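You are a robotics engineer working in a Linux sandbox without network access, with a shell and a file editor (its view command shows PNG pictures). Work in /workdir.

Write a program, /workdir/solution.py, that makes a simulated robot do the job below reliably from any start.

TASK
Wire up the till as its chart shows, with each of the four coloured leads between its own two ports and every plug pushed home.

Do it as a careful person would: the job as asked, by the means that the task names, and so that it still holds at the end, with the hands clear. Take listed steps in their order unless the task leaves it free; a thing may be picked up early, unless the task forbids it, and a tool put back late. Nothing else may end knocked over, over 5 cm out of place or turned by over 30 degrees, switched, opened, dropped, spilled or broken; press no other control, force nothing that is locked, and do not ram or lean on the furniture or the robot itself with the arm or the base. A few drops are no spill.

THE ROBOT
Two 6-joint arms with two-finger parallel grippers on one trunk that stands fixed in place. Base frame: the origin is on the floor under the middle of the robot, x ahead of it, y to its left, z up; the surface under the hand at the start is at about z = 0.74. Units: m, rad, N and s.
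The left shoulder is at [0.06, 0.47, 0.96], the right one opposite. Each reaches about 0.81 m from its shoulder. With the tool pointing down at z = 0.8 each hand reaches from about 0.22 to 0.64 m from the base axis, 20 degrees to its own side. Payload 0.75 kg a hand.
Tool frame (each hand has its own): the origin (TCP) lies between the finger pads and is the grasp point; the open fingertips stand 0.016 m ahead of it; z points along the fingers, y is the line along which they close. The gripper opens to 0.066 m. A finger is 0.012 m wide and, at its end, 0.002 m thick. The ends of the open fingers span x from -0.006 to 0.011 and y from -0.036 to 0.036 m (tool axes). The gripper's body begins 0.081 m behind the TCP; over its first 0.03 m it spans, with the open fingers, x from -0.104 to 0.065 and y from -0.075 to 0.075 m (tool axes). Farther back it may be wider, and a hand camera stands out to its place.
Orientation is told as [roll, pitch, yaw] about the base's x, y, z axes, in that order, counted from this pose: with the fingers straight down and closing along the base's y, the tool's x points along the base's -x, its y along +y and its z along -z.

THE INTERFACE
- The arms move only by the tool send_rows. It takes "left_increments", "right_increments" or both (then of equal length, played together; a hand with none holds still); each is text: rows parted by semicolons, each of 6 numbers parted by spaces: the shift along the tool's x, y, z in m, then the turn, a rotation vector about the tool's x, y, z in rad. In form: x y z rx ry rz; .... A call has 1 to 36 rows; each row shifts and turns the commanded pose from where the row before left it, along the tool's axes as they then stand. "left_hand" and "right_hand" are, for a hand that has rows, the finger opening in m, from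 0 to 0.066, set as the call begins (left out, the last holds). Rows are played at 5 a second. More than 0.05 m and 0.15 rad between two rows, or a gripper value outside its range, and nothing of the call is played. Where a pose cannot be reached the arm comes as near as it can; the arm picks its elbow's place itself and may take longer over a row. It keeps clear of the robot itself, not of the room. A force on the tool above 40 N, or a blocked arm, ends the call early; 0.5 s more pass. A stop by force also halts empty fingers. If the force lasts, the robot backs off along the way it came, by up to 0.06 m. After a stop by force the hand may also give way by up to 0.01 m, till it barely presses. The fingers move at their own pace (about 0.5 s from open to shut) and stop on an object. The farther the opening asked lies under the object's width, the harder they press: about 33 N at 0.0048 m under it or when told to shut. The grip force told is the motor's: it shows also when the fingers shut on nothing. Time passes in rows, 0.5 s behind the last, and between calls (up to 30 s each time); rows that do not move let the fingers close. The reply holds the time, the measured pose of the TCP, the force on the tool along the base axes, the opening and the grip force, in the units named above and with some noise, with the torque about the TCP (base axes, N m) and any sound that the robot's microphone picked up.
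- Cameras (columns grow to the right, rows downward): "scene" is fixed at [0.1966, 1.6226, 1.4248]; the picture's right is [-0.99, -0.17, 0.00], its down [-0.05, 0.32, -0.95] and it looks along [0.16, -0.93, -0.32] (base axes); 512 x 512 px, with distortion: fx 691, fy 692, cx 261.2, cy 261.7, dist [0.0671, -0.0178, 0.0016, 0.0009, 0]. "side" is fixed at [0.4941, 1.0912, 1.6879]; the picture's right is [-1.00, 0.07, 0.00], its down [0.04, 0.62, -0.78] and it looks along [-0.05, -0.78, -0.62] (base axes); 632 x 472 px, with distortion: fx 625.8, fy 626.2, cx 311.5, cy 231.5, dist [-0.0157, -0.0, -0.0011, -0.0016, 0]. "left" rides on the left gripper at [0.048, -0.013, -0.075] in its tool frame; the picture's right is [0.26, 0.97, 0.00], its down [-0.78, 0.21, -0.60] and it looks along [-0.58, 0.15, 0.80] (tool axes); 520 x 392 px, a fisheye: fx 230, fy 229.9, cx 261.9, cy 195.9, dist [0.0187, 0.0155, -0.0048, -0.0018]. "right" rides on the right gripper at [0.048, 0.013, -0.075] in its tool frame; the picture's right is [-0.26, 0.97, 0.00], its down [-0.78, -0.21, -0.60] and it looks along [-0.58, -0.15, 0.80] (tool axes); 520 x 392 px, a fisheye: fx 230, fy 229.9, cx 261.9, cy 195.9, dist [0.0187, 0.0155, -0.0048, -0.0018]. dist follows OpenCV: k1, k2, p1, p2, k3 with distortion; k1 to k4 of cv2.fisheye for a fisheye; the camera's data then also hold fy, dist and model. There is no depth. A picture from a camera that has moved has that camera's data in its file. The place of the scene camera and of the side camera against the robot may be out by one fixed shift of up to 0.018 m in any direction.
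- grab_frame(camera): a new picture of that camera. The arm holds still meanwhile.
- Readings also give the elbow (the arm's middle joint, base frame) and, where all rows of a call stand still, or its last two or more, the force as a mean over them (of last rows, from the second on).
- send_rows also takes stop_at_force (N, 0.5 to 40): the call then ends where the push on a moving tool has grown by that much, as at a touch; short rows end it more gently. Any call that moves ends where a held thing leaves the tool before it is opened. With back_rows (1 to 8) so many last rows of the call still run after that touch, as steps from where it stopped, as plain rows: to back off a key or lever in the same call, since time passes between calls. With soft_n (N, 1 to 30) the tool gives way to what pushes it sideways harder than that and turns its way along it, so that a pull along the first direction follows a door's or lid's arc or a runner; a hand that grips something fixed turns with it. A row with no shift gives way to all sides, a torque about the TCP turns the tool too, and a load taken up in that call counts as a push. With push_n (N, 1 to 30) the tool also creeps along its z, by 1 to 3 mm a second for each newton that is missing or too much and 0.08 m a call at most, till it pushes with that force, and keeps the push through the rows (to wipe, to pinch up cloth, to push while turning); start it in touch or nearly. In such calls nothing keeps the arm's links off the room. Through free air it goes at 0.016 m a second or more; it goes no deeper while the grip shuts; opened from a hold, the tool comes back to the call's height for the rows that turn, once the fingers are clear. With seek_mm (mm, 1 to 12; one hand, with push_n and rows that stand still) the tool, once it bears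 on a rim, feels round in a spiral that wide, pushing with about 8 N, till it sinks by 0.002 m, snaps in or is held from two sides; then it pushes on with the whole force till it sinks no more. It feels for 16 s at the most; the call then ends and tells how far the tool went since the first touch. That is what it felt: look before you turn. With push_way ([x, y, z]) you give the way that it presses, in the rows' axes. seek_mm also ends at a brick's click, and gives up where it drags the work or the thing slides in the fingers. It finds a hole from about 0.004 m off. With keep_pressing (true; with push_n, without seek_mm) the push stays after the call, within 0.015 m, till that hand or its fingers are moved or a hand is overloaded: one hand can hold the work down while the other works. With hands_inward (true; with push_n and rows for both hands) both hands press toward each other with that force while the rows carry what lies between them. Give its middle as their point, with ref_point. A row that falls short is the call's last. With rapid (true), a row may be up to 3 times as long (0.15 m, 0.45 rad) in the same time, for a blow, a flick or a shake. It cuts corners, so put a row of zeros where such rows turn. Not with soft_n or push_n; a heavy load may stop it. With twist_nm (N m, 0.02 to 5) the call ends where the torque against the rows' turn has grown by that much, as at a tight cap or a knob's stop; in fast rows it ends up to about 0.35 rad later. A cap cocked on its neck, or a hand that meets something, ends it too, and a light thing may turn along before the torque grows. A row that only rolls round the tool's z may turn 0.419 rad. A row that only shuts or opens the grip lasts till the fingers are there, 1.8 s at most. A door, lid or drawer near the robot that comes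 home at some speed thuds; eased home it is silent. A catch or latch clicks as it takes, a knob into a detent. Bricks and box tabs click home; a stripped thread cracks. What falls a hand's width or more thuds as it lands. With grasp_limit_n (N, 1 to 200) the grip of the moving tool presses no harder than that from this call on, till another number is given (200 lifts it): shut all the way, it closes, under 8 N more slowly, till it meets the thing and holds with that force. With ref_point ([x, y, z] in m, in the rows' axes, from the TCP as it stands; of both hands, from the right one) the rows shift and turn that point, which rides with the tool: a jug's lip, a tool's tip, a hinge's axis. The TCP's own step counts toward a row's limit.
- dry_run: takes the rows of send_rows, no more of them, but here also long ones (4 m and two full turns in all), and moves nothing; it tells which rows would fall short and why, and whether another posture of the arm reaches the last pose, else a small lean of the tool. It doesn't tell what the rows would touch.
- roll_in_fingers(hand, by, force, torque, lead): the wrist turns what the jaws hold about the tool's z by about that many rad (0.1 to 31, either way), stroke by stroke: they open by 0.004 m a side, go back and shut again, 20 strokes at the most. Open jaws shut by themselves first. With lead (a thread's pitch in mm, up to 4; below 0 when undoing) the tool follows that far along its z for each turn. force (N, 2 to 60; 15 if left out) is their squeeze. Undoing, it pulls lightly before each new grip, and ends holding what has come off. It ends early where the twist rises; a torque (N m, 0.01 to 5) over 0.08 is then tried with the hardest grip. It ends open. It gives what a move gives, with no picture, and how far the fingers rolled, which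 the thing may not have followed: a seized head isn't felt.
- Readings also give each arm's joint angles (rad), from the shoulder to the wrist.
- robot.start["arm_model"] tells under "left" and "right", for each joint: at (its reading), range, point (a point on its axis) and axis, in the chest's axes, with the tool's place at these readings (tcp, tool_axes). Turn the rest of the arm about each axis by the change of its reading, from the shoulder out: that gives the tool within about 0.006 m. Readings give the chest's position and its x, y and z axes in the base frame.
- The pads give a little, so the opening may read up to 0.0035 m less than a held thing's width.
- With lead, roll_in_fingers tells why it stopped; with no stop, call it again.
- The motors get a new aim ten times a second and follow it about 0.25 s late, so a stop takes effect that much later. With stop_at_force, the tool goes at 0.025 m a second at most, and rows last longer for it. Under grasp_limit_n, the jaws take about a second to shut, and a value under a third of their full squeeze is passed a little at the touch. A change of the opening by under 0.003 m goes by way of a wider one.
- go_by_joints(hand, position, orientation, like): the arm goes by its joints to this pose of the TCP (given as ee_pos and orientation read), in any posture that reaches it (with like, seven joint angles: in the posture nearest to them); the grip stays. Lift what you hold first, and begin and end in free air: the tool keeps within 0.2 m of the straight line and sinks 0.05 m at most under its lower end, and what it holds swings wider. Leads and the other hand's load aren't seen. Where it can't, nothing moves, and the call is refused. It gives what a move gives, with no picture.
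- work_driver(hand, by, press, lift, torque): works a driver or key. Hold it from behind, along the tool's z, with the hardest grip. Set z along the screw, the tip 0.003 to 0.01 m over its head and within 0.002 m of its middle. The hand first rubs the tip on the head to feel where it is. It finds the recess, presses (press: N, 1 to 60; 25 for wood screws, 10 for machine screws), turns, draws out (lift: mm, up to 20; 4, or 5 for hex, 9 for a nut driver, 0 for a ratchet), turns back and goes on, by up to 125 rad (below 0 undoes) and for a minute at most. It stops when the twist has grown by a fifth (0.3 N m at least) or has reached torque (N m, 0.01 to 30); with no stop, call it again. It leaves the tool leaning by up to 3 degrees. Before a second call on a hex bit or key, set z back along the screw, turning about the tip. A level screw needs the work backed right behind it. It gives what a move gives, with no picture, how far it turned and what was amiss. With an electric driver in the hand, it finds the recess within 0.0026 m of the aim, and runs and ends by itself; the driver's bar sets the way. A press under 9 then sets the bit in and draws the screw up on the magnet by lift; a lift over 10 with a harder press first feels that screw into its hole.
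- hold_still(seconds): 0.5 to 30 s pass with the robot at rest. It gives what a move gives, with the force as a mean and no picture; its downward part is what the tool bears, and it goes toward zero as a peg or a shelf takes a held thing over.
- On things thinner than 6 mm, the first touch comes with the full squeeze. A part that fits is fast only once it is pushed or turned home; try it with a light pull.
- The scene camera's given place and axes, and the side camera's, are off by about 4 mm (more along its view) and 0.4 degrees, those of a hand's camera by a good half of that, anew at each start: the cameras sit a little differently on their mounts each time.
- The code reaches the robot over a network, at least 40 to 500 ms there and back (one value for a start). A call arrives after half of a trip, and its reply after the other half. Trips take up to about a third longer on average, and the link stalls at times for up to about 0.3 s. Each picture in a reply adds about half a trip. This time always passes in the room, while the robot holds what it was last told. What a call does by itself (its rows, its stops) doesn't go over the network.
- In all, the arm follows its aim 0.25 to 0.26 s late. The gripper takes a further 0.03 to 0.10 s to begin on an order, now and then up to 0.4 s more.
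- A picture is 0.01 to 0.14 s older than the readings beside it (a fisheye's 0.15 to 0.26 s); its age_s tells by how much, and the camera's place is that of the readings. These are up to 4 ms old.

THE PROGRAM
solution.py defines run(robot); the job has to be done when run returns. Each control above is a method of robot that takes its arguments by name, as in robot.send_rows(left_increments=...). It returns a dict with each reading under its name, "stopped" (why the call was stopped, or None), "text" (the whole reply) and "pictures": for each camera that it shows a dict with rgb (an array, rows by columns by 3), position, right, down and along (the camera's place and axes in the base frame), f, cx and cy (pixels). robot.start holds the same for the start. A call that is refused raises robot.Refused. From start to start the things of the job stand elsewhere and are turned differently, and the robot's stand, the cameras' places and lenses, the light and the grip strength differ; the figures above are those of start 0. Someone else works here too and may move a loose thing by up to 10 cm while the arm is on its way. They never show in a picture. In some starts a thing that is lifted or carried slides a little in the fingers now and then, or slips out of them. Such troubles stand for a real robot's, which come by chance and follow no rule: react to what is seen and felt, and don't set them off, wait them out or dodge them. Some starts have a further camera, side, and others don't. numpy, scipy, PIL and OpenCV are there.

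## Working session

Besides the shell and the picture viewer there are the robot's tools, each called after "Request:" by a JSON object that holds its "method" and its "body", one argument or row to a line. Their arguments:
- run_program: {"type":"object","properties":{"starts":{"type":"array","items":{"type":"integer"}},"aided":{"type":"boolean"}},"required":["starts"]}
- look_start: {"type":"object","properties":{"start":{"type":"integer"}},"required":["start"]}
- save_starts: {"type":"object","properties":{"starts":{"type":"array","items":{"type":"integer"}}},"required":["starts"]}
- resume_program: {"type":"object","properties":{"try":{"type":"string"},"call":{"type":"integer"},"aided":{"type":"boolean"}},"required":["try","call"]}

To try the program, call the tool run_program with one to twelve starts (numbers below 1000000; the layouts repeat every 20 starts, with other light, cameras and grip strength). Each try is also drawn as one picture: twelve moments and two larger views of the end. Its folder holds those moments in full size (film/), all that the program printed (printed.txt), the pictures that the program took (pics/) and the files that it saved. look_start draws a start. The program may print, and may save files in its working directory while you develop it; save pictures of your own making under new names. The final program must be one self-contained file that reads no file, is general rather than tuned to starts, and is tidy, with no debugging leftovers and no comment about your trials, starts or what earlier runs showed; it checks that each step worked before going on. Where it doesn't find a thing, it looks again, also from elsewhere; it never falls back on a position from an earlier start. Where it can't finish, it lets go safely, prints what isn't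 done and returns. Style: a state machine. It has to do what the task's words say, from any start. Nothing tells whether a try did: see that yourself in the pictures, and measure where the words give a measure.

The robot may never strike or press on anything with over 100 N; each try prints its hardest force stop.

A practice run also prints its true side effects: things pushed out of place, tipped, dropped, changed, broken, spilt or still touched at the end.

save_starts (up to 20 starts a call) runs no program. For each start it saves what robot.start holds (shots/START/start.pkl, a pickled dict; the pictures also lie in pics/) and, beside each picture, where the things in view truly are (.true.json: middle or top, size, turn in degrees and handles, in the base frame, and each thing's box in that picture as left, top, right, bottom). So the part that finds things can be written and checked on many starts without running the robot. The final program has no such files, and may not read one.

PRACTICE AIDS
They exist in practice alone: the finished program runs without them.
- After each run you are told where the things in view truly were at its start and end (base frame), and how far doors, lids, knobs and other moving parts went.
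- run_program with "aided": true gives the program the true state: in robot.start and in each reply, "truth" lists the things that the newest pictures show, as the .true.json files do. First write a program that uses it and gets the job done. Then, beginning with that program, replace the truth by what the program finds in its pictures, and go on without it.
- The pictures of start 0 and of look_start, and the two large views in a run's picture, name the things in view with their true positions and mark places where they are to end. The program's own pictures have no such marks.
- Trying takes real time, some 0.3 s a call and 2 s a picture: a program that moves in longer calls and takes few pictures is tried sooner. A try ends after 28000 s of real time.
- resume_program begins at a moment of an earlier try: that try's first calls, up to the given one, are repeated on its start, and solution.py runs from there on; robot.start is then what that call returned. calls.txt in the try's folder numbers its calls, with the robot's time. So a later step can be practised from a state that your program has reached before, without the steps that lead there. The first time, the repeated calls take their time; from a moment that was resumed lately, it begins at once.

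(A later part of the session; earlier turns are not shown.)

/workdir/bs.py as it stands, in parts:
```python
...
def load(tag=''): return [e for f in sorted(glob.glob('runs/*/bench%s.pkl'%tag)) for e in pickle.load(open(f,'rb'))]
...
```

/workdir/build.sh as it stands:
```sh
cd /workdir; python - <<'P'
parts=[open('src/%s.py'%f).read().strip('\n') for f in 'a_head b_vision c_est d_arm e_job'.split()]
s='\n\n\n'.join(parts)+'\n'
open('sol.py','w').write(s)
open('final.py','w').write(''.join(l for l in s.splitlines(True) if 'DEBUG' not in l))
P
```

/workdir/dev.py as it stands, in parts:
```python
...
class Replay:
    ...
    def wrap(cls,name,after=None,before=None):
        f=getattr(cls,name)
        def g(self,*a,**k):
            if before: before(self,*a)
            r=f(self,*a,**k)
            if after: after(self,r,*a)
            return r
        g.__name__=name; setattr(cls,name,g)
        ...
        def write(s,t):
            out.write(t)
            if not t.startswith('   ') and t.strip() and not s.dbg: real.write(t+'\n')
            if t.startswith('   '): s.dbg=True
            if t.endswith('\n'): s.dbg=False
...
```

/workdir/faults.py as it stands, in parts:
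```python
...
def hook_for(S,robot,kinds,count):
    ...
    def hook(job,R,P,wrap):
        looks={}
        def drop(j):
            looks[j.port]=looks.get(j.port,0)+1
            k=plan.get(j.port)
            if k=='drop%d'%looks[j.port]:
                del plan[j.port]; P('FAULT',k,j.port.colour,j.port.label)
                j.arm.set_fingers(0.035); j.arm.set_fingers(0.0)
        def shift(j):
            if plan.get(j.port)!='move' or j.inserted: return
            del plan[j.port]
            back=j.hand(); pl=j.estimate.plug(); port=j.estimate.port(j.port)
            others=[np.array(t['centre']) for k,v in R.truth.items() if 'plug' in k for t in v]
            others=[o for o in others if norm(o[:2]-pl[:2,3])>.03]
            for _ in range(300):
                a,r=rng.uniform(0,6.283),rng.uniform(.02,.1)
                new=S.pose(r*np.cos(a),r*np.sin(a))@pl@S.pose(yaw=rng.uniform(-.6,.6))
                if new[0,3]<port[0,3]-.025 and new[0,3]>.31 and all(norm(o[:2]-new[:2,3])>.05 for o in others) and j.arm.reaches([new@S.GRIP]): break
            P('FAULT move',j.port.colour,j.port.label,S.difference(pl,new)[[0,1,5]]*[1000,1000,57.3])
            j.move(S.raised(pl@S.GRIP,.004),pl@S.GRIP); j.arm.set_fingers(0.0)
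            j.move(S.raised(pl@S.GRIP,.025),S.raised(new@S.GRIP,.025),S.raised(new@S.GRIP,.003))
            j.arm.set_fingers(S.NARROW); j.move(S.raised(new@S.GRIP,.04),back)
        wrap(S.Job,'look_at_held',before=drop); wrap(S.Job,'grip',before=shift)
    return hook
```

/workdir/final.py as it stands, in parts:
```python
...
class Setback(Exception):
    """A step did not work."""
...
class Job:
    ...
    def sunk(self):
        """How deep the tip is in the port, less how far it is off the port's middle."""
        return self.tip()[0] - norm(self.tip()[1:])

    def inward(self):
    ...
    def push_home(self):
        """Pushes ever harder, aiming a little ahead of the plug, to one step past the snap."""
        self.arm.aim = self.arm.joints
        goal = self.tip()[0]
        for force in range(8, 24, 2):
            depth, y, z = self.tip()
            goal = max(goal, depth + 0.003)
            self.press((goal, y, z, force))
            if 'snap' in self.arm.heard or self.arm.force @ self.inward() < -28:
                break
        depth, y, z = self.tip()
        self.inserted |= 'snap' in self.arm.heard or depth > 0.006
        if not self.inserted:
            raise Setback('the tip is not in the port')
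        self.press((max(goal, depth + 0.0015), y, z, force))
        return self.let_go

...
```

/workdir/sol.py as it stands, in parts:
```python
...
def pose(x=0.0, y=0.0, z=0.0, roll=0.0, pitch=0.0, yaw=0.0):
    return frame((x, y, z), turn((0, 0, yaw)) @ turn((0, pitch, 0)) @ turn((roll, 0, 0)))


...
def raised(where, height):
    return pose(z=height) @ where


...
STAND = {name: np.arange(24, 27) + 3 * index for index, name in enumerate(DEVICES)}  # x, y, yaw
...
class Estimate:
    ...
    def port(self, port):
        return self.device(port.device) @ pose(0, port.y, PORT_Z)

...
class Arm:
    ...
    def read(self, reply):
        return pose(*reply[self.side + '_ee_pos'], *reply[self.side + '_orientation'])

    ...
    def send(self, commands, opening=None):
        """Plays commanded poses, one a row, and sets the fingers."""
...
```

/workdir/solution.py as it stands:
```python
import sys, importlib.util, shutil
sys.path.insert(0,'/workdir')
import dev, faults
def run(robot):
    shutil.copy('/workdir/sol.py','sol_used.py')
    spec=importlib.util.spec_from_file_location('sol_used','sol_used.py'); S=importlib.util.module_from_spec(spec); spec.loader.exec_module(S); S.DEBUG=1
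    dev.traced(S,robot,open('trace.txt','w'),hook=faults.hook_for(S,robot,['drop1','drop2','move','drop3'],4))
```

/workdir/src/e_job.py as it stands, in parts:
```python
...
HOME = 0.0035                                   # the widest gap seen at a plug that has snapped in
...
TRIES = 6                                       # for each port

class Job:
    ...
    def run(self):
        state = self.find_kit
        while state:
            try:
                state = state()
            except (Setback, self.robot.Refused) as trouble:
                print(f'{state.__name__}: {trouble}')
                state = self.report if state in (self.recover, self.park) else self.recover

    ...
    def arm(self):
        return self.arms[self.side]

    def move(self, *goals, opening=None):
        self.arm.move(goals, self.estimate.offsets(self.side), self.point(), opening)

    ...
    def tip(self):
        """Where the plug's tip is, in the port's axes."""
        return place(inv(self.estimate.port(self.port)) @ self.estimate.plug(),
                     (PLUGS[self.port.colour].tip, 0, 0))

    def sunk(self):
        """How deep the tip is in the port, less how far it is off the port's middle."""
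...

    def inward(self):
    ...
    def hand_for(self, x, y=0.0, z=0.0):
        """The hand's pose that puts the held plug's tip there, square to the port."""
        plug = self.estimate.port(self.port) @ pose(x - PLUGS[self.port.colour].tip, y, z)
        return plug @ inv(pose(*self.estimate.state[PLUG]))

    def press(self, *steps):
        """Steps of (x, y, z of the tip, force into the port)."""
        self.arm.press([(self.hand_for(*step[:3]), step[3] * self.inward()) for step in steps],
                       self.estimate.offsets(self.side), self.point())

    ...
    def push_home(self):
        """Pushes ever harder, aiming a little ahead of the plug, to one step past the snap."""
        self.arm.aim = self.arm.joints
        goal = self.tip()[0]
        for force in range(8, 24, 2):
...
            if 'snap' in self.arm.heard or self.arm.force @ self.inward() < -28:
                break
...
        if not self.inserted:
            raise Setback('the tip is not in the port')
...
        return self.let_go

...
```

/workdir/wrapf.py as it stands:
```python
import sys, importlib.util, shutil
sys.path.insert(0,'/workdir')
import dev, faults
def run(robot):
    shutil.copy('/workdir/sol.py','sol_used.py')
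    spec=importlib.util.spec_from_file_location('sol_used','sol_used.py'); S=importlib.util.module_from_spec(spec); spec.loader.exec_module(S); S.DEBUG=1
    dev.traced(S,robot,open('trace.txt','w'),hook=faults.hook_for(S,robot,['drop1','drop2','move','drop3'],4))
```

Request:
{"method": "run_program", "body": {
  "starts": [39,25,30,32],
  "aided": true
}}

```text
start 39: the program ran to its end; ended at 369 s after 264 calls; force stops 0; side effects: none; picture: runs/015_start39/film.png
truly, at the start (base frame, m): red lead middle [0.268, 0.23, 0.752]; red plug middle [0.357, 0.292, 0.756], turned -90.0 degrees; red plug middle [0.357, 0.168, 0.756], turned -90.0 degrees; grey lead middle [0.268, 0.05, 0.752]; grey plug middle [0.356, 0.112, 0.756], turned -90.0 degrees; grey plug middle [0.356, -0.012, 0.756], turned -90.0 degrees; blue lead middle [0.258, -0.18, 0.752]; blue plug middle [0.356, -0.07, 0.756], turned -90.0 degrees; blue plug middle [0.356, -0.29, 0.756], turned -90.0 degrees; yellow lead middle [0.258, -0.455, 0.752]; yellow plug middle [0.358, -0.345, 0.756], turned -90.0 degrees; yellow plug middle [0.358, -0.565, 0.756], turned -90.0 degrees; customer display middle [0.487, -0.37, 0.842], turned -90.0 degrees; receipt printer middle [0.487, 0.09, 0.819], turned -90.0 degrees; barcode scanner middle [0.487, -0.505, 0.831], turned -90.0 degrees; till kit board middle [0.384, -0.135, 0.759], turned -90.0 degrees
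truly, at the end (base frame, m): red lead middle [0.329, 0.184, 0.776]; red plug middle [0.417, 0.24, 0.791], turned -90.0 degrees; red plug middle [0.418, 0.126, 0.791], turned -90.0 degrees; grey lead middle [0.33, -0.005, 0.774]; grey plug middle [0.417, 0.054, 0.79], turned -90.0 degrees; grey plug middle [0.417, -0.065, 0.791], turned -90.0 degrees; blue lead middle [0.322, -0.26, 0.766]; blue plug middle [0.417, -0.15, 0.791], turned -90.0 degrees; blue plug middle [0.418, -0.37, 0.791], turned -90.0 degrees; yellow lead middle [0.329, -0.37, 0.774]; yellow plug middle [0.419, -0.235, 0.791], turned -90.0 degrees; yellow plug middle [0.42, -0.505, 0.791], turned -90.0 degrees; customer display middle [0.488, -0.37, 0.842], turned -90.0 degrees; barcode scanner middle [0.488, -0.505, 0.831], turned -90.0 degrees; backup battery middle [0.488, 0.24, 0.819], turned -90.0 degrees; till computer middle [0.488, -0.15, 0.798], turned -90.0 degrees
carry: the fingers hold no plug (opening 0.0001 m)
carry: the fingers hold no plug (opening 0.0002 m)
grip: the plug is no longer where it was
line_up: the fingers hold no plug (opening 0.0002 m)
8 of 8 plugs are home.

start 25: the program ran to its end; ended at 448 s after 264 calls; force stops 0; side effects: none; picture: runs/015_start25/film.png
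truly, at the start (base frame, m): red lead middle [0.318, 0.33, 0.752]; red plug middle [0.407, 0.392, 0.756], turned -90.0 degrees; red plug middle [0.407, 0.268, 0.756], turned -90.0 degrees; grey lead middle [0.318, 0.15, 0.752]; grey plug middle [0.406, 0.212, 0.756], turned -90.0 degrees; grey plug middle [0.406, 0.088, 0.756], turned -90.0 degrees; blue lead middle [0.308, -0.08, 0.752]; blue plug middle [0.406, 0.03, 0.756], turned -90.0 degrees; blue plug middle [0.406, -0.19, 0.756], turned -90.0 degrees; yellow lead middle [0.308, -0.355, 0.752]; yellow plug middle [0.408, -0.245, 0.756], turned -90.0 degrees; yellow plug middle [0.408, -0.465, 0.756], turned -90.0 degrees; till kit board middle [0.434, -0.035, 0.759], turned -90.0 degrees; till computer middle [0.537, -0.05, 0.798], turned -90.0 degrees; customer display middle [0.537, -0.27, 0.842], turned -90.0 degrees; receipt printer middle [0.537, 0.19, 0.819], turned -90.0 degrees
truly, at the end (base frame, m): red lead middle [0.38, 0.283, 0.774]; red plug middle [0.468, 0.34, 0.791], turned -90.0 degrees; red plug middle [0.468, 0.226, 0.79], turned -90.0 degrees; grey lead middle [0.38, 0.094, 0.775]; grey plug middle [0.468, 0.154, 0.791], turned -90.0 degrees; grey plug middle [0.468, 0.035, 0.791], turned -90.0 degrees; blue lead middle [0.372, -0.16, 0.766]; blue plug middle [0.468, -0.05, 0.791], turned -90.0 degrees; blue plug middle [0.468, -0.27, 0.791], turned -90.0 degrees; yellow lead middle [0.379, -0.269, 0.773]; yellow plug middle [0.47, -0.135, 0.791], turned -90.0 degrees; yellow plug middle [0.47, -0.404, 0.791], turned -92.0 degrees; barcode scanner middle [0.538, -0.405, 0.831], turned -90.0 degrees; backup battery middle [0.538, 0.34, 0.819], turned -90.0 degrees; customer display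 middle [0.538, -0.27, 0.842], turned -90.0 degrees; receipt printer middle [0.538, 0.19, 0.819], turned -90.0 degrees
grip: the plug is no longer where it was
carry: the fingers hold no plug (opening 0.0004 m)
line_up: the fingers hold no plug (opening 0.0001 m)
carry: the fingers hold no plug (opening 0.0 m)
8 of 8 plugs are home.

start 30: the program ran to its end; ended at 381 s after 266 calls; force stops 0; side effects: none; picture: runs/015_start30/film.png
truly, at the start (base frame, m): red lead middle [0.368, 0.28, 0.752]; red plug middle [0.457, 0.342, 0.756], turned -90.0 degrees; red plug middle [0.457, 0.218, 0.756], turned -90.0 degrees; grey lead middle [0.368, 0.1, 0.752]; grey plug middle [0.456, 0.162, 0.756], turned -90.0 degrees; grey plug middle [0.456, 0.038, 0.756], turned -90.0 degrees; blue lead middle [0.358, -0.13, 0.752]; blue plug middle [0.456, -0.02, 0.756], turned -90.0 degrees; blue plug middle [0.456, -0.24, 0.756], turned -90.0 degrees; yellow lead middle [0.358, -0.405, 0.752]; yellow plug middle [0.458, -0.295, 0.756], turned -90.0 degrees; yellow plug middle [0.458, -0.515, 0.756], turned -90.0 degrees; receipt printer middle [0.587, 0.14, 0.819], turned -90.0 degrees; till kit board middle [0.484, -0.085, 0.759], turned -90.0 degrees; till computer middle [0.587, -0.1, 0.798], turned -90.0 degrees; backup battery middle [0.587, 0.29, 0.819], turned -90.0 degrees
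truly, at the end (base frame, m): red lead middle [0.43, 0.233, 0.777]; red plug middle [0.518, 0.29, 0.791], turned -90.0 degrees; red plug middle [0.518, 0.176, 0.791], turned -90.0 degrees; grey lead middle [0.43, 0.044, 0.776]; grey plug middle [0.518, 0.104, 0.791], turned -90.0 degrees; grey plug middle [0.518, -0.015, 0.791], turned -90.0 degrees; blue lead middle [0.422, -0.21, 0.766]; blue plug middle [0.518, -0.1, 0.791], turned -90.0 degrees; blue plug middle [0.518, -0.32, 0.791], turned -90.0 degrees; yellow lead middle [0.43, -0.32, 0.774]; yellow plug middle [0.52, -0.185, 0.791], turned -90.0 degrees; yellow plug middle [0.52, -0.455, 0.791], turned -90.0 degrees; barcode scanner middle [0.588, -0.455, 0.831], turned -90.0 degrees; backup battery middle [0.588, 0.29, 0.819], turned -90.0 degrees; customer display middle [0.588, -0.32, 0.842], turned -90.0 degrees; receipt printer middle [0.588, 0.14, 0.819], turned -90.0 degrees
line_up: the fingers hold no plug (opening 0.0 m)
carry: the fingers hold no plug (opening 0.0 m)
carry: the fingers hold no plug (opening 0.0001 m)
grip: the plug is no longer where it was
8 of 8 plugs are home.

start 32: the program ran to its end; ended at 395 s after 266 calls; force stops 0; side effects: none; picture: runs/015_start32/film.png
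truly, at the start (base frame, m): red lead middle [0.318, 0.43, 0.752]; red plug middle [0.407, 0.492, 0.756], turned -90.0 degrees; red plug middle [0.407, 0.368, 0.756], turned -90.0 degrees; grey lead middle [0.318, 0.25, 0.752]; grey plug middle [0.406, 0.312, 0.756], turned -90.0 degrees; grey plug middle [0.406, 0.188, 0.756], turned -90.0 degrees; blue lead middle [0.308, 0.02, 0.752]; blue plug middle [0.406, 0.13, 0.756], turned -90.0 degrees; blue plug middle [0.406, -0.09, 0.756], turned -90.0 degrees; yellow lead middle [0.308, -0.255, 0.752]; yellow plug middle [0.408, -0.145, 0.756], turned -90.0 degrees; yellow plug middle [0.408, -0.365, 0.756], turned -90.0 degrees; receipt printer middle [0.537, 0.29, 0.819], turned -90.0 degrees; backup battery middle [0.537, 0.44, 0.819], turned -90.0 degrees; customer display middle [0.537, -0.17, 0.842], turned -90.0 degrees; till computer middle [0.537, 0.05, 0.798], turned -90.0 degrees
truly, at the end (base frame, m): red lead middle [0.38, 0.383, 0.776]; red plug middle [0.468, 0.44, 0.791], turned -90.0 degrees; red plug middle [0.468, 0.326, 0.791], turned -90.0 degrees; grey lead middle [0.38, 0.194, 0.776]; grey plug middle [0.468, 0.254, 0.791], turned -90.0 degrees; grey plug middle [0.467, 0.135, 0.791], turned -90.0 degrees; blue lead middle [0.372, -0.06, 0.766]; blue plug middle [0.467, 0.05, 0.791], turned -90.0 degrees; blue plug middle [0.468, -0.17, 0.791], turned -90.0 degrees; yellow lead middle [0.38, -0.17, 0.773]; yellow plug middle [0.47, -0.036, 0.791], turned -90.0 degrees; yellow plug middle [0.47, -0.305, 0.791], turned -90.0 degrees; backup battery middle [0.538, 0.44, 0.819], turned -90.0 degrees; barcode scanner middle [0.538, -0.305, 0.831], turned -90.0 degrees; receipt printer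 middle [0.538, 0.29, 0.819], turned -90.0 degrees; customer display middle [0.538, -0.17, 0.842], turned -90.0 degrees
line_up: the fingers hold no plug (opening 0.0 m)
grip: the plug is no longer where it was
carry: the fingers hold no plug (opening 0.0001 m)
carry: the fingers hold no plug (opening 0.0 m)
8 of 8 plugs are home.
```

```bash
cd /workdir; for r in runs/015_*; do awk '/FAULT/{f=1; $1="";$2=""; printf "%s ->", $0} f&&/follow_plug/&&g{ match($0,/TRUE \[[^]]*\] \[[^]]*\]/); print substr($0,RSTART,RLENGTH), "score", $4; f=0;g=0} f&&/== reach_for_plug/{g=1}' $r/trace.txt | sed 's/  */ /g'; done; python - <<'E'
import pickle
L=pickle.load(open('runs/015_start25/log.pkl','rb'))
print([t for t in L[0][2]['truth'] if t['name']=='red plug'][0])
print(sorted({l for n,k,r in L if not isinstance(r,str) for l in r['text'].splitlines() if l.startswith('heard')}))
E
```

```text
 FAULT move yellow SCANNER [-12.6 -58.6 -12.6] ->TRUE [ -60.3 -173.5 -35. ] [ 0. -21.] score 0.7488
 FAULT drop1 blue VIDEO ->TRUE [-52.2 87.9 -35. ] [ 0. 14.] score 0.9299
 FAULT drop3 grey PRINTER ->TRUE [ -6.5 0. -35. ] [ 0. 0.] score 0.6538
 FAULT drop2 red 24 V IN ->TRUE [-10. -0.6 -35. ] [ 0. 1.] score 0.6762
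 FAULT drop3 yellow DATA ->TRUE [ -9.3 10.5 -35. ] [ 0. 21.] score 0.7927
 FAULT drop1 yellow SCANNER ->TRUE [ -45.9 -117.6 -35. ] [ 0. -10.] score 0.7241
 FAULT drop2 grey DATA ->TRUE [-17.8 -9.4 -35. ] [ 0. -25.] score 0.4965
 FAULT move grey PRINTER [ 32. -65.9 -19.8] ->TRUE [-20. -12.7 -35. ] [ 0. -11.] score 0.6166
 FAULT drop3 yellow DATA ->TRUE [-11.4 10.9 -35. ] [ 0. 22.] score 0.7722
 FAULT move yellow SCANNER [-24.5 -83.2 -12.2] ->TRUE [ -73.8 -198.8 -35. ] [ 0. -24.] score 0.7125
 FAULT drop2 blue DISPLAY ->TRUE [-16.4 -12.5 -35. ] [ 0. -28.] score 0.9252
 FAULT drop1 blue VIDEO ->TRUE [-55.3 88.3 -35. ] [ 0. 15.] score 0.9151
 FAULT drop1 yellow SCANNER ->TRUE [ -46.8 -113.1 -35. ] [ 0. -9.] score 0.6892
 FAULT drop2 blue VIDEO ->TRUE [-11.5 0.4 -35. ] [ 0. 1.] score 0.8966
 FAULT move grey PRINTER [-12.8 -87.5 -15.3] ->TRUE [-67.4 -42.6 -35. ] [ 0. -23.] score 0.5322
 FAULT drop3 red 24 V IN ->TRUE [ -4. 1.9 -35. ] [ 0. 2.] score 0.7285
{'name': 'red plug', 'centre': [0.407, 0.392, 0.756], 'size': [0.014, 0.014, 0.05], 'yaw': -90.0, 'tilt': 90, 'foot_top_z': [0.749, 0.763]}
['heard: snap']
```

View /workdir/runs/015_start25/film.png

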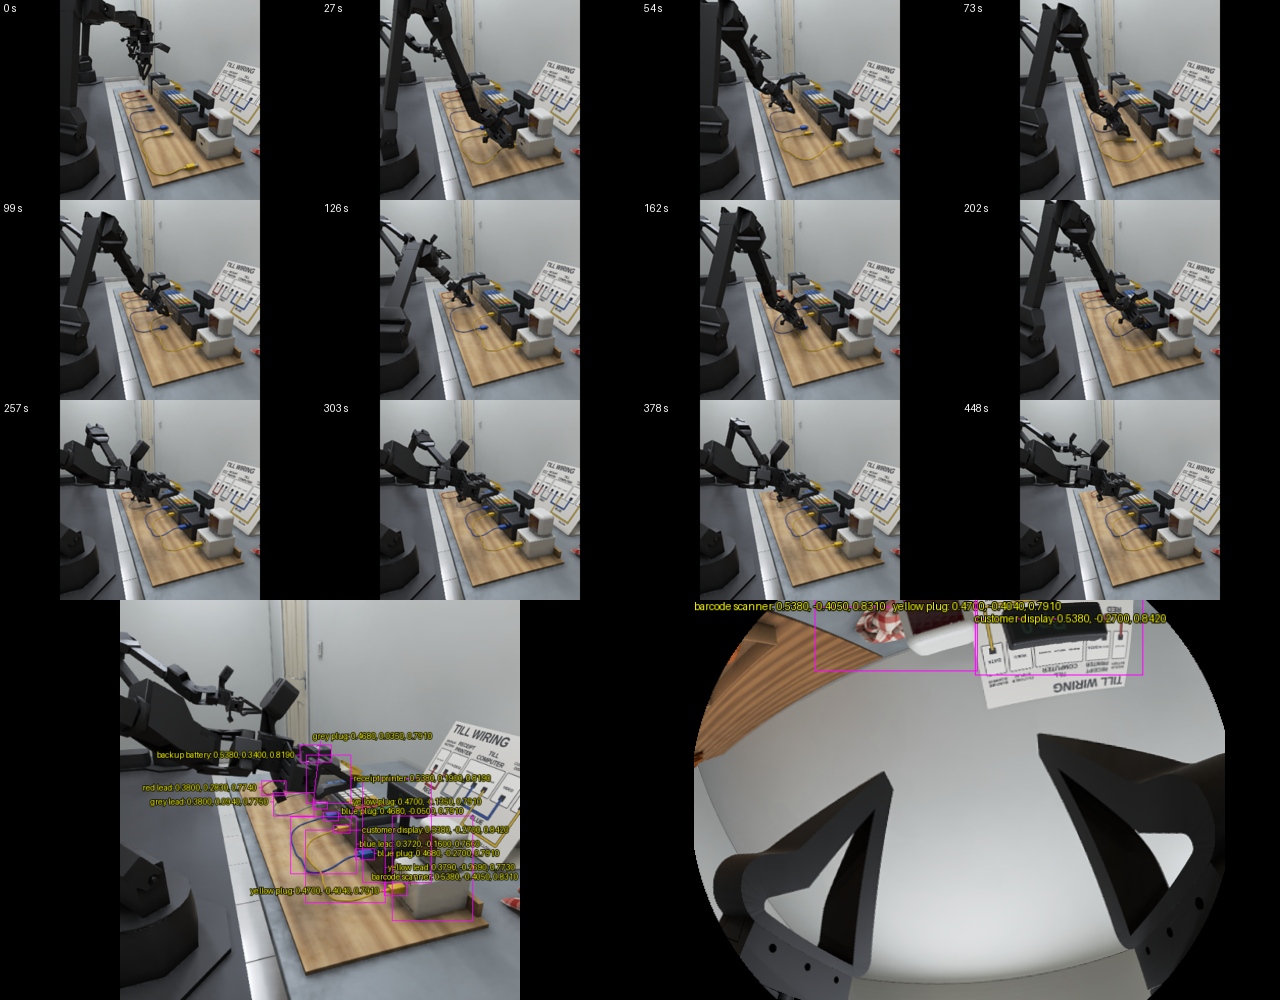

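```bash
cd /workdir; python - <<'E'
s=open('faults.py').read()
s=s.replace("        wrap(S.Job,'look_at_held',before=drop)","""        def kid(kind,xmax):
            def f(j):
                if plan.get(j.port)!=kind: return
                del plan[j.port]
                while 1:
                    a,r=rng.uniform(0,6.283),rng.uniform(.02,.1); d=np.array([r*np.cos(a),r*np.sin(a),rng.uniform(-.15,.15)])
                    if -.06<d[0]<xmax: break
                P('FAULT',kind,j.port.colour,j.port.label,d*[1000,1000,57.3]); j.estimate.state[S.STAND[j.port.device]]+=d
            return f
        wrap(S.Job,'inspect_port',before=kid('kid0',.05)); wrap(S.Job,'carry',before=kid('kid1',.005))
        wrap(S.Job,'look_at_held',before=drop)""")
open('faults.py','w').write(s)
E
sed -i "s/\['drop1','drop2','move','drop3'\],4/['kid0','kid1'],4/" wrapf.py; cp wrapf.py solution.py
```

```text
(no output)
```

Request:
{"method": "run_program", "body": {
  "starts": [29,36,58],
  "aided": true
}}

```text
start 29: the program ran to its end; ended at 362 s after 254 calls; force stops 0; side effects: none; picture: runs/016_start29/film.png
truly, at the start (base frame, m): red lead middle [0.317, 0.281, 0.752]; red plug middle [0.407, 0.342, 0.756], turned -90.0 degrees; red plug middle [0.407, 0.218, 0.756], turned -90.0 degrees; grey lead middle [0.318, 0.1, 0.752]; grey plug middle [0.406, 0.162, 0.756], turned -90.0 degrees; grey plug middle [0.406, 0.038, 0.756], turned -90.0 degrees; blue lead middle [0.308, -0.13, 0.752]; blue plug middle [0.406, -0.02, 0.756], turned -90.0 degrees; blue plug middle [0.407, -0.24, 0.756], turned -90.0 degrees; yellow lead middle [0.308, -0.405, 0.752]; yellow plug middle [0.409, -0.295, 0.756], turned -90.0 degrees; yellow plug middle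 [0.409, -0.515, 0.756], turned -90.0 degrees; receipt printer middle [0.537, 0.14, 0.819], turned -90.0 degrees; till computer middle [0.537, -0.1, 0.798], turned -90.0 degrees; till kit board middle [0.434, -0.085, 0.759], turned -90.0 degrees; customer display middle [0.537, -0.32, 0.842], turned -90.0 degrees
truly, at the end (base frame, m): red lead middle [0.379, 0.234, 0.778]; red plug middle [0.468, 0.29, 0.791], turned -90.0 degrees; red plug middle [0.468, 0.177, 0.791], turned -90.0 degrees; grey lead middle [0.38, 0.045, 0.776]; grey plug middle [0.467, 0.105, 0.791], turned -90.0 degrees; grey plug middle [0.467, -0.015, 0.791], turned -90.0 degrees; blue lead middle [0.372, -0.21, 0.766]; blue plug middle [0.468, -0.1, 0.791], turned -90.0 degrees; blue plug middle [0.468, -0.32, 0.791], turned -90.0 degrees; yellow lead middle [0.377, -0.325, 0.77]; yellow plug middle [0.469, -0.185, 0.791], turned -90.0 degrees; yellow plug middle [0.47, -0.455, 0.791], turned -90.0 degrees; barcode scanner middle [0.538, -0.455, 0.831], turned -90.0 degrees; customer display middle [0.538, -0.32, 0.842], turned -90.0 degrees; backup battery middle [0.538, 0.29, 0.819], turned -90.0 degrees; receipt printer middle [0.538, 0.141, 0.819], turned -90.0 degrees
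line_up: the port is not seen ahead of the plug
line_up: the port is not seen ahead of the plug
8 of 8 plugs are home.

start 36: the program ran to its end; ended at 406 s after 308 calls; force stops 0; side effects: none; picture: runs/016_start36/film.png
truly, at the start (base frame, m): red lead middle [0.367, 0.331, 0.752]; red plug middle [0.457, 0.392, 0.756], turned -90.0 degrees; red plug middle [0.457, 0.268, 0.756], turned -90.0 degrees; grey lead middle [0.368, 0.15, 0.752]; grey plug middle [0.456, 0.212, 0.756], turned -90.0 degrees; grey plug middle [0.456, 0.088, 0.756], turned -90.0 degrees; blue lead middle [0.358, -0.08, 0.752]; blue plug middle [0.456, 0.03, 0.756], turned -90.0 degrees; blue plug middle [0.457, -0.19, 0.756], turned -90.0 degrees; yellow lead middle [0.358, -0.355, 0.752]; yellow plug middle [0.459, -0.245, 0.756], turned -90.0 degrees; yellow plug middle [0.459, -0.465, 0.756], turned -90.0 degrees; receipt printer middle [0.587, 0.19, 0.819], turned -90.0 degrees; till kit board middle [0.484, -0.035, 0.759], turned -90.0 degrees; till computer middle [0.587, -0.05, 0.798], turned -90.0 degrees; backup battery middle [0.587, 0.34, 0.819], turned -90.0 degrees
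truly, at the end (base frame, m): red lead middle [0.432, 0.283, 0.774]; red plug middle [0.52, 0.34, 0.79], turned -90.0 degrees; red plug middle [0.52, 0.226, 0.791], turned -90.0 degrees; grey lead middle [0.431, 0.095, 0.775]; grey plug middle [0.519, 0.154, 0.791], turned -90.0 degrees; grey plug middle [0.519, 0.035, 0.791], turned -90.0 degrees; blue lead middle [0.423, -0.16, 0.766]; blue plug middle [0.519, -0.05, 0.791], turned -90.0 degrees; blue plug middle [0.519, -0.27, 0.791], turned -90.0 degrees; yellow lead middle [0.43, -0.27, 0.774]; yellow plug middle [0.521, -0.135, 0.791], turned -90.0 degrees; yellow plug middle [0.52, -0.405, 0.791], turned -90.0 degrees; barcode scanner middle [0.589, -0.405, 0.831], turned -90.0 degrees; backup battery middle [0.59, 0.34, 0.819], turned -90.0 degrees; customer display middle [0.589, -0.27, 0.842], turned -90.0 degrees; receipt printer middle [0.59, 0.19, 0.819], turned -90.0 degrees
let_go: the plug is not home
let_go: the plug is not home
let_go: the plug is not home
let_go: the plug is not home
8 of 8 plugs are home.

start 58: the program ran to its end; ended at 372 s after 271 calls; force stops 0; side effects: none; picture: runs/016_start58/film.png
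truly, at the start (base frame, m): red lead middle [0.318, 0.38, 0.752]; red plug middle [0.407, 0.442, 0.756], turned -90.0 degrees; red plug middle [0.407, 0.318, 0.756], turned -90.0 degrees; grey lead middle [0.318, 0.2, 0.752]; grey plug middle [0.406, 0.262, 0.756], turned -90.0 degrees; grey plug middle [0.406, 0.138, 0.756], turned -90.0 degrees; blue lead middle [0.308, -0.03, 0.752]; blue plug middle [0.406, 0.08, 0.756], turned -90.0 degrees; blue plug middle [0.406, -0.14, 0.756], turned -90.0 degrees; yellow lead middle [0.308, -0.305, 0.752]; yellow plug middle [0.408, -0.195, 0.756], turned -90.0 degrees; yellow plug middle [0.408, -0.415, 0.756], turned -90.0 degrees; till kit board middle [0.434, 0.015, 0.759], turned -90.0 degrees; customer display middle [0.537, -0.22, 0.842], turned -90.0 degrees; till computer middle [0.537, 0.0, 0.798], turned -90.0 degrees; receipt printer middle [0.537, 0.24, 0.819], turned -90.0 degrees
truly, at the end (base frame, m): red lead middle [0.38, 0.334, 0.777]; red plug middle [0.468, 0.39, 0.791], turned -90.0 degrees; red plug middle [0.468, 0.276, 0.791], turned -90.0 degrees; grey lead middle [0.38, 0.144, 0.776]; grey plug middle [0.468, 0.204, 0.791], turned -90.0 degrees; grey plug middle [0.468, 0.085, 0.791], turned -90.0 degrees; blue lead middle [0.372, -0.11, 0.766]; blue plug middle [0.468, 0.0, 0.791], turned -90.0 degrees; blue plug middle [0.468, -0.22, 0.791], turned -90.0 degrees; yellow lead middle [0.38, -0.22, 0.773]; yellow plug middle [0.47, -0.086, 0.791], turned -89.0 degrees; yellow plug middle [0.47, -0.355, 0.791], turned -90.0 degrees; backup battery middle [0.538, 0.39, 0.819], turned -90.0 degrees; barcode scanner middle [0.538, -0.355, 0.831], turned -90.0 degrees; receipt printer middle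 [0.539, 0.24, 0.819], turned -90.0 degrees; customer display middle [0.539, -0.22, 0.842], turned -90.0 degrees
line_up: the port is not seen ahead of the plug
let_go: the plug is not home
8 of 8 plugs are home.
```

```bash
cd /workdir; for r in 016_start36 016_start58; do grep -n -E "FAULT|not home|not seen|seat" runs/$r/trace.txt | sed 's/  */ /g' | cut -c1-90 | tr '\n' ';'; echo; done
```

```text
48: seat 0.84 gap -0.5 heard: snap;95: seat 0.87 gap -0.3 heard: snap;115: 56 79.4 FAULT kid1 blue DISPLAY [-15.2 17.8 3.2];144: seat 0.81 gap -0.2 heard: snap;195: seat 0.79 gap -0.2 heard: snap;197: 99 131.2 FAULT kid0 grey DATA [-21.8 12.8 -6.7];244: seat 0.50 gap -0.1 heard: snap;246:122 164.1 FAULT kid0 grey PRINTER [-37.7 64.5 5.4];305: seat 0.78 gap -0.0 heard: snap;326:159 216.1 FAULT kid1 red 24 V OUT [-12.5 22. 0.7];359: seat 0.75 gap 11.3 ;360:let_go: the plug is not home;392: seat 0.80 gap 7.5 ;393:let_go: the plug is not home;421: seat 0.75 gap 6.5 ;422:let_go: the plug is not home;449: seat 0.80 gap 2.8 heard: snap;497: seat 0.85 gap -1.3 heard: snap;522: seat 0.80 gap 1.5 ;523:let_go: the plug is not home;550: seat 0.78 gap 0.7 ;
49: seat 0.84 gap -0.5 heard: snap;51: 26 37.3 FAULT kid0 yellow SCANNER [ 29.5 -20.8 -6.3];113: seat 0.88 gap -0.8 heard: snap;138: 69 98.8 FAULT kid1 blue DISPLAY [-40.9 76.4 8.3];153:line_up: the port is not seen ahead of the plug;211: seat 0.85 gap -0.3 heard: snap;213:105 143.9 FAULT kid0 blue VIDEO [19.5 7.6 -4.4];261: seat 0.80 gap 0.3 heard: snap;310: seat 0.51 gap -0.2 heard: snap;330:163 226.6 FAULT kid1 grey PRINTER [-10.2 -40.4 3.1];361: seat 0.08 gap 7.3 ;362:let_go: the plug is not home;410: seat 0.76 gap -0.3 heard: snap;457: seat 0.83 gap -0.9 heard: snap;502: seat 0.87 gap -1.5 heard: snap;
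```

```bash
cd /workdir; sed -n '326,360p;370,392p;440,449p;516,550p' runs/016_start36/trace.txt | grep -v -E "steady|spot|move off" | sed -e 's/  */ /g' -e 's/\[ /[/g' -e 's/ \]/]/g' -e 's/^ *\([0-9]*\) [0-9.]* /\1 /' -e 's/heard: //g' | cut -c1-150
```

```text
159 FAULT kid1 red 24 V OUT [-12.5 22. 0.7]
159 == carry
161 letters 0 jump [0.2 0.2 -0.1]
161 follow_plug 0.7352 tip [-36.2 29. 5.7] [0.1 -0.1 0.4] TRUE [-50. 50. 5.] [0. 0.] own [-0.6 0.4 -0.9 -0.2 0.2 0.2]
 shift [-22.2 2.4]
163 letters 2 jump [-3.4 21. -1.3]
163 follow_plug 0.7257 tip [-15.3 22.1 0.3] [0.3 0. 2.6] TRUE [-26. 21. 1.] [0. 0.] own [-0.4 0.5 -1. -0.2 0.1 0.3]
163 == line_up
165 letters 2 jump [-3.3 -0.1 0.3]
165 follow_plug 0.7139 tip [-9.5 0.2 0.2] [0. -0.3 0.3] TRUE [-17. -0.9 1.] [0. -2.] own [-0.4 0.6 -1. -0.1 -0.4 0.2]
166 == enter
167 press [4. 0. 0. 8.] tip [8.9 2.3 4.4] [-0.3 -0.4 0.4] TRUE [1. 0.1 6.] [0. -2.] F [-9.5 1.8 6.5] 
167 == push_home
168 press [11.9 2.3 4.4 8.] tip [9.6 1.4 2.9] [-0.5 0.6 0.2] TRUE [-0. 0.6 5.4] [-1. -1.] F [-21. 3.4 7.3] 
169 press [12.6 1.4 2.9 10.] tip [10.4 1.2 1.2] [-0.1 0.7 -0.1] TRUE [0.9 0.6 5.7] [-4. -1.] F [-21.2 4.2 9.1] 
170 press [13.4 1.2 1.2 12.] tip [11. 0.8 -1.] [-0.1 0.5 -0.1] TRUE [0.8 -0.4 4.5] [-8. -1.] F [-22.2 3.2 7.1] 
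171 press [14. 0.8 -1. 14.] tip [11.8 1. -2.2] [-0.1 0.5 -0.] TRUE [0.5 0.6 4.8] [-11. -1.] F [-23.2 4.7 7.3] 
172 press [14.8 1. -2.2 16.] tip [13.2 1.4 -5.] [0.2 0.7 -0.3] TRUE [0.9 0.2 5.3] [-17. -2.] F [-26.3 1.7 5.4] 
173 press [16.2 1.4 -5. 18.] tip [14.6 1.1 -6.5] [0. 0.4 -0.4] TRUE [1.3 0.2 4.] [-21. -2.] F [-24.1 2.4 6.3] 
174 press [17.6 1.1 -6.5 20.] tip [16.1 1.1 -8.7] [0.2 0.6 -0.4] TRUE [1.3 0.2 4.3] [-27. -2.] F [-25.9 1.9 3.2] 
175 press [19.1 1.1 -8.7 22.] tip [19.5 1.6 -11.8] [0.1 0.5 -0.1] TRUE [4.3 0.2 1.3] [-27. -2.] F [-16.4 -1.8 -1.] 
176 press [21. 1.6 -11.8 22.] tip [20.3 1.1 -12.3] [-0.3 0.5 0.1] TRUE [4.3 0.6 0.3] [-27. -1.] F [-29. 2.2 8.2] 
176 == let_go
180 letters 9 jump [-7. 0.2 1.5]
180 see_in_port [0.7544, 0.0113] tip [-1.3 0.5 0.3] [0.9 -2.9 -4.] TRUE [3.3 -0.4 -0.2] [-11. -8.] own [26. 0.7 -20.7 1.4 -3.7 -2.9]
 seat 0.75 gap 11.3 
let_go: the plug is not home
184 == reach_for_plug
186 letters 8 jump [-0.7 1. -0.3]
186 see_in_port [0.629, 0.0092] tip [0.7 0.7 -0.7] [1. -1.6 -4.1] TRUE [3.3 -0.4 -0.2] [-11. -8.] own [5.6 -1. -24.5 0.4 0.5 -1.]
188 letters 8 jump [0.2 -0.5 0.6]
188 see_in_port [0.6266, 0.0089] tip [1.1 0.7 -0.9] [1.4 -1.1 -4.3] TRUE [3.3 -0.4 -0.2] [-11. -8.] own [-0.1 -0.7 -25.1 1. 0.4 -0.4]
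188 == grip
190 letters 10 jump [-0.3 0.7 -0.9]
190 see_in_port [0.5032, 0.0101] tip [-0.1 1. -0.8] [0.1 -1.7 -2.5] TRUE [3.3 -0.4 -0.2] [-11. -8.] own [-0.8 0.1 0.9 -1.7 -0.7 2.5]
191 == push_home
192 press [2.9 0.4 -0.8 8.] tip [2.1 -0.5 -0.8] [-0.1 0.1 0.] TRUE [4.6 -0.4 0.3] [-10. -1.] F [-17.1 2.9 8.4] 
193 press [5.1 -0.5 -0.8 10.] tip [3.3 -1.1 -2.7] [-0.6 0.5 0.3] TRUE [4.4 0. 0.6] [-13. 0.] F [-22. 5.4 8.8] 
194 press [6.3 -1.1 -2.7 12.] tip [4.1 -1. -3.7] [-0.6 0.4 0.] TRUE [4.1 0. 0.5] [-15. 0.] F [-23.5 6. 10.9] 
195 press [7.1 -1. -3.7 14.] tip [5.1 -0.9 -4.7] [-0.5 0.5 0.3] TRUE [4.8 0. 0.7] [-18. 0.] F [-26.7 4.7 10.9] 
196 press [8.1 -0.9 -4.7 16.] tip [5.8 -1. -5.6] [-0.5 0.5 0.] TRUE [4.5 0. 0.6] [-20. 0.] F [-29.1 4. 10.3] 
197 press [8.1 -1. -5.6 16.] tip [6.4 -0.9 -5.9] [-0.2 0.4 -0.1] TRUE [5.3 0. 1.] [-21. 0.] F [-27.9 2.8 10.3] 
197 == let_go
201 letters 10 jump [0.4 1.1 0.2]
201 see_in_port [0.7959, 0.0075] tip [2.5 0.1 -0.2] [0.6 -0.9 0.5] TRUE [3.9 0. -0.4] [-6. 0.] 
 seat 0.80 gap 7.5 
228 == push_home
229 press [7.1 -0.6 0.1 8.] tip [4.6 -0.5 -1.6] [0.1 0.4 -0.2] TRUE [5.9 0. 0.2] [-5. 0.] F [-14. 0.3 -1.1] 
230 press [7.6 -0.5 -1.6 10.] tip [6.1 -0.7 -2.2] [-0.8 1. -0.6] TRUE [6.9 0. 0.6] [-6. 0.] F [-12.4 -0.4 -3.7] 
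231 press [9.1 -0.7 -2.2 12.] tip [8. -0.4 -1.7] [-0.3 -0.1 0.1] TRUE [8.9 0. 0.6] [-6. 0.] F [-17.8 3.1 6.3] snap
232 press [9.5 -0.4 -1.7 12.] tip [8.8 -0.3 -1.9] [-0. 0.1 0.2] TRUE [8.9 0. 0.6] [-6. 0.] F [-23.8 2.1 7.6] snap
232 == let_go
236 letters 11 jump [0.2 0. 1.1]
236 see_in_port [0.8029, 0.0028] tip [7.2 0.1 0.2] [0.7 -0.8 0.4] TRUE [9.9 0. 0.6] [-6. 0.] 
 seat 0.80 gap 2.8 snap
270 press [12.3 -0.2 -2.5 12.] tip [9.7 -0.3 -2.6] [-0.2 0.3 -0.] TRUE [8.9 0. 0.2] [-5. 0.] F [-29.8 3.8 10.7] 
271 press [12.3 -0.3 -2.6 12.] tip [10. -0.3 -2.6] [-0.2 0.3 0.1] TRUE [8.9 0. -0.3] [-4. 0.] F [-28.4 4.2 11.2] 
271 == let_go
275 letters 11 jump [0.1 -0. 0.7]
275 see_in_port [0.7954, 0.0015] tip [8.5 0.2 0.2] [0.1 -0.5 0.4] TRUE [9. 0. 0.3] [-3. 0.] 
 seat 0.80 gap 1.5 
let_go: the plug is not home
275 == recover left red 24 V OUT
277 == next_port
277 == inspect_port left red 24 V OUT
279 letters 10 jump [-0.1 0.1 0.1]
279 see_in_port [0.785, 0.003] tip [7. 0.1 0.6] [-0.2 -1.5 0.1] TRUE [9. 0. 0.3] [-3. 0.] 
279 == reach_for_plug
281 letters 9 jump [-0.4 -0.1 -0.6]
281 see_in_port [0.7999, 0.0017] tip [8.3 0.1 0.3] [0.4 -1.1 0.3] TRUE [9. 0. 0.3] [-3. 0.] own [1.5 -1. -23.6 0.4 0.3 -0.]
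281 == grip
283 letters 11 jump [-0.2 0.1 -0.3]
283 see_in_port [0.7819, 0.0019] tip [8.1 0.1 0.5] [0.2 -1.9 0.4] TRUE [9. 0. 0.3] [-3. 0.] own [0.5 0.4 -0.4 -0.1 -0.8 0.5]
284 == push_home
285 press [11.1 -0.1 0.5 8.] tip [8.8 0.2 -1.8] [0.4 0.1 0.5] TRUE [8.9 0. -0.3] [-4. 0.] F [-23.4 3.1 11.] 
286 press [11.8 0.2 -1.8 10.] tip [10.1 -0.2 -1.8] [-0.1 0.1 -0.] TRUE [8.9 0. 0.7] [-4. 0.] F [-27.7 3.9 12.1] 
287 press [13.1 -0.2 -1.8 12.] tip [10.7 -0.1 -2.2] [-0.4 0.4 -0.1] TRUE [9.9 0. 0.7] [-4. 0.] F [-30.6 2.9 11.5] 
288 press [13.1 -0.1 -2.2 12.] tip [11.3 0.1 -2.2] [-0.5 0.3 0.1] TRUE [9.9 0. 0.7] [-4. 0.] F [-28. 3. 12.3] 
288 == let_go
292 letters 11 jump [0.2 0. 0.5]
292 see_in_port [0.7772, 0.0007] tip [9.3 0. -0.] [0.5 0.2 0.3] TRUE [10. 0. 0.3] [-3. 0.] 
 seat 0.78 gap 0.7 
```

```bash
cd /workdir; cat > t25.py <<'E'
import re,glob,sys,numpy as np,pickle
np.set_printoptions(precision=1,suppress=True,linewidth=200)
P=[];F=[];E=[];G=[];N=[]
for f in sorted(sum([glob.glob('runs/%s/trace.txt'%a) for a in sys.argv[1:]],[])):
    for l in open(f):
        if '==' in l:
            state=l.split()[3]
            if state=='push_home': E.append(last); N.append(0)
        m=re.search(r'tip \[(.*?)\] \[.*?\] TRUE \[(.*?)\] \[(.*?)\]',l)
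        if m:
            last=np.concatenate([np.array(x.split(),float) for x in m.groups()])
            if state=='push_home': P.append(last); N[-1]+=1; F.append(float(re.search(r'F \[ *(\S+)',l).group(1)))
            if state=='let_go' and 'see_in_port' in l: G.append(np.r_[last,float(re.search(r'see_in_port \[\S+, (\S+)\]',l).group(1))*1000])
P,E,G=map(np.array,(P,E,G)); q=[0,1,5,50,95,99,100]
print('lateral at entry',np.percentile(np.hypot(E[:,1],E[:,2]),q))
print('y in push',np.percentile(P[:,1],q),'z',np.percentile(P[:,2],q),'Fx',np.percentile(F,q))
print('final tilt',np.unique(G[:,6],return_counts=True),'yaw',np.unique(G[:,7],return_counts=True)); print('gap',np.percentile(G[:,8],q),'presses',np.bincount(N))
E
python t25.py '013_*' '015_*'
```

```text
lateral at entry [0.  0.1 0.2 0.7 1.6 2.  2.1]
y in push [-1.5 -1.4 -0.9  0.   0.9  1.1  1.4] z [-1.7 -0.9 -0.6  0.2  1.2  1.9  2.1] Fx [-28.5 -26.8 -24.5 -16.6 -12.6 -10.2  -1.2]
final tilt (array([-3., -2., -1.,  0.,  1.,  2.,  3.]), array([ 1,  3, 14, 60, 44,  5,  1])) yaw (array([-1.,  0.,  1.]), array([  2, 117,   9]))
gap [-1.9 -1.6 -1.2 -0.3  0.6  1.1  1.2] presses [ 0  0 10 69 37 11  1]
```

```bash
cd /workdir; python - <<'E'
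p='src/e_job.py'; s=open(p).read()
for a,b in [
("""        return self.tip()[0] - norm(self.tip()[1:])
""","""        depth, aside = self.tip()[0], norm(self.tip()[1:])
        return depth - aside if aside < PLAY else 0.0
"""),
("""TRIES = 6 ""","""PLAY = 0.003                                    # how far aside a tip that is in its port may seem
TRIES = 6 """),
("""            depth, y, z = self.tip()
            goal = max(goal, depth + 0.003)
            self.press((goal, y, z, force))
""","""            goal = max(goal, self.tip()[0] + 0.003)
            aside = np.clip(self.tip()[1:], -PLAY, PLAY)
            self.press((goal, *aside, force))
"""),
("""        depth, y, z = self.tip()
        self.inserted |= 'snap' in self.arm.heard or depth > 0.006
        if not self.inserted:
            raise Setback('the tip is not in the port')
        self.press((max(goal, depth + 0.0015), y, z, force))
""","""        self.inserted |= 'snap' in self.arm.heard or self.sunk() > 0.005
        if not self.inserted:
            raise Setback('the tip is not in the port')
        aside = np.clip(self.tip()[1:], -PLAY, PLAY)
        self.press((max(goal, self.tip()[0] + 0.0015), *aside, force))
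"""),
]:
    assert s.count(a)==1,a
    s=s.replace(a,b)
open(p,'w').write(s)
E
sh build.sh; cp final.py solution.py; awk 'length>100' solution.py; grep -n -i -E "debug|open\(|pickle|truth|start [0-9]|trial" solution.py; sed -n '/^# -* the job/,/def run(self)/p;/def enter/,$p' solution.py
```

```text
# ------------------------------------------------------------------------------------ the job

WIDE, NARROW = 0.066, 0.04                      # finger openings
GRIP = pose(-0.021, 0, 0.0135, pitch=-0.733)    # the hand in the axes of the plug that it holds
OVERVIEW = pose(-0.12, 0, 0.05, pitch=-0.78)    # the hand in the axes of the port it looks at
NEAREST = 0.3                                   # x of a hand that looks; the arm folds no closer
FITS = 0.3                                      # the least score of a plug's outline
HOME = 0.0035                                   # the widest gap seen at a plug that has snapped in
PLAY = 0.003                                    # how far aside a tip that is in its port may seem
TRIES = 6                                       # for each port


class Job:
    """The state machine: each state is a method that returns the next one."""

    def __init__(self, robot):
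        self.robot = robot
        self.arms = {side: Arm(robot, side) for side in SIDES}
        self.estimate = self.port = self.side = self.picture = None
        self.inserted = False   # whether the plug in work has its tip in the port
        self.picked_at = None   # the hand's pose as it took the plug from the board
        self.letters = 0        # how many letters of the port's device the last picture showed
        self.tries = dict.fromkeys(CHART, 0)
        self.done, self.checked, self.calibrated = set(), set(), set()

    def run(self):
    def enter(self):
        """Presses the tip lightly on the port's mouth and steers it until it sinks in."""
        aim = np.zeros(2)
        self.press((-0.001, *aim, 0), (0, *aim, 3), (0.0015, *aim, 6), (0.003, *aim, 8),
                   (0.004, *aim, 8))
        for guess in ((0, 0), (0, 0), (0, 1), (0, -1), (1, 0), (-1, 0), (0, 2), (0, -2), (0, 0)):
            if self.sunk() > 0.0025:
                return self.push_home
            self.look_at_held()
            if self.sunk() > 0.0012:
                return self.push_home
            self.press((0, *aim, 3))
            aim = np.clip(aim + np.array(guess) / 1000 - self.tip()[1:], -0.005, 0.005)
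            self.press((0, *aim, 3), (0, *aim, 3), (0.002, *aim, 6), (0.004, *aim, 8))
        raise Setback('the tip does not go into the port')

    def push_home(self):
        """Pushes ever harder, aiming a little ahead of the plug, to one step past the snap."""
        self.arm.aim = self.arm.joints
        goal = self.tip()[0]
        for force in range(8, 24, 2):
            goal = max(goal, self.tip()[0] + 0.003)
            aside = np.clip(self.tip()[1:], -PLAY, PLAY)
            self.press((goal, *aside, force))
            if 'snap' in self.arm.heard or self.arm.force @ self.inward() < -28:
                break
        self.inserted |= 'snap' in self.arm.heard or self.sunk() > 0.005
        if not self.inserted:
            raise Setback('the tip is not in the port')
        aside = np.clip(self.tip()[1:], -PLAY, PLAY)
        self.press((max(goal, self.tip()[0] + 0.0015), *aside, force))
        return self.let_go

    def let_go(self):
        self.arm.relax()
        self.arm.set_fingers(NARROW)
        self.estimate.holder = None
        self.estimate.doubt(STAND[self.port.device], (0.0007, 0.0005, 0.005))
        self.checked.clear()
        self.move(self.hand() @ pose(z=0.02), self.hand() @ pose(-0.01, 0, 0.05))
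        score, gap = self.estimate.see_in_port(self.side, self.look(), self.port)
        if score < FITS or gap > (HOME if 'snap' in self.arm.heard else 0.0012):
            raise Setback('the plug is not home')
        self.done.add(self.port)
        return self.next_port

    def recover(self):
        """Puts down what the hand holds, and gets the hand clear."""
        if self.side is None:
            return self.report
        try:
            if self.estimate.holder and not self.inserted and 0.008 < self.arm.opening < 0.03:
                self.move(self.hand() @ inv(GRIP) @ pose(-0.02) @ GRIP,
                          raised(self.picked_at, 0.03), raised(self.picked_at, 0.004))
        except Setback as trouble:
            print(f'recover: {trouble}')
        self.estimate.holder = None
        try:
            self.arm.set_fingers(NARROW)
            self.move(raised(self.hand() @ pose(z=0.02), 0.03))
        except Setback as trouble:
            print(f'recover: {trouble}')
        if self.arm.adrift:
            self.arm.unfold()
        return self.next_port

    def park(self):
        self.withdraw()
        return self.report

    def report(self):
        for port in CHART:
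            if port not in self.done:
                print(f'Not done: the {port.colour} plug for {port.device}, port {port.label}.')
        print(f'{len(self.done)} of {len(CHART)} plugs are home.')


def run(robot):
    Job(robot).run()
```

```bash
cd /workdir; python - <<'E'
s=open('faults.py').read()
s=s.replace("        wrap(S.Job,'inspect_port',before=kid","""        def ram(kind):
            def f(j):
                if plan.get(j.port)!=kind: return
                del plan[j.port]; P('FAULT',kind,j.port.colour,j.port.label)
                if kind=='down': j.arm.send([S.raised(j.arm.command,-.004*k) for k in range(1,25)])
                if kind=='face':
                    j.move(j.hand_for(-.004,0,.012)); c=j.arm.command
                    j.arm.send([S.pose(.003*k)@c for k in range(1,16)])
                    raise S.Setback('no stop came')
            return f
        wrap(S.Job,'carry',before=ram('down')); wrap(S.Job,'enter',before=ram('face'))
        wrap(S.Job,'inspect_port',before=kid""")
open('faults.py','w').write(s)
p='src/e_job.py'; s=open(p).read()
a="except (Setback, self.robot.Refused) as trouble:"
assert a in s
open(p,'w').write(s.replace(a,"except (Setback, self.robot.Refused, np.linalg.LinAlgError) as trouble:"))
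E
sh build.sh; sed -i "s/\['kid0','kid1'\],4/['down','face','down'],3/" wrapf.py; cp wrapf.py solution.py
```

```text
(no output)
```

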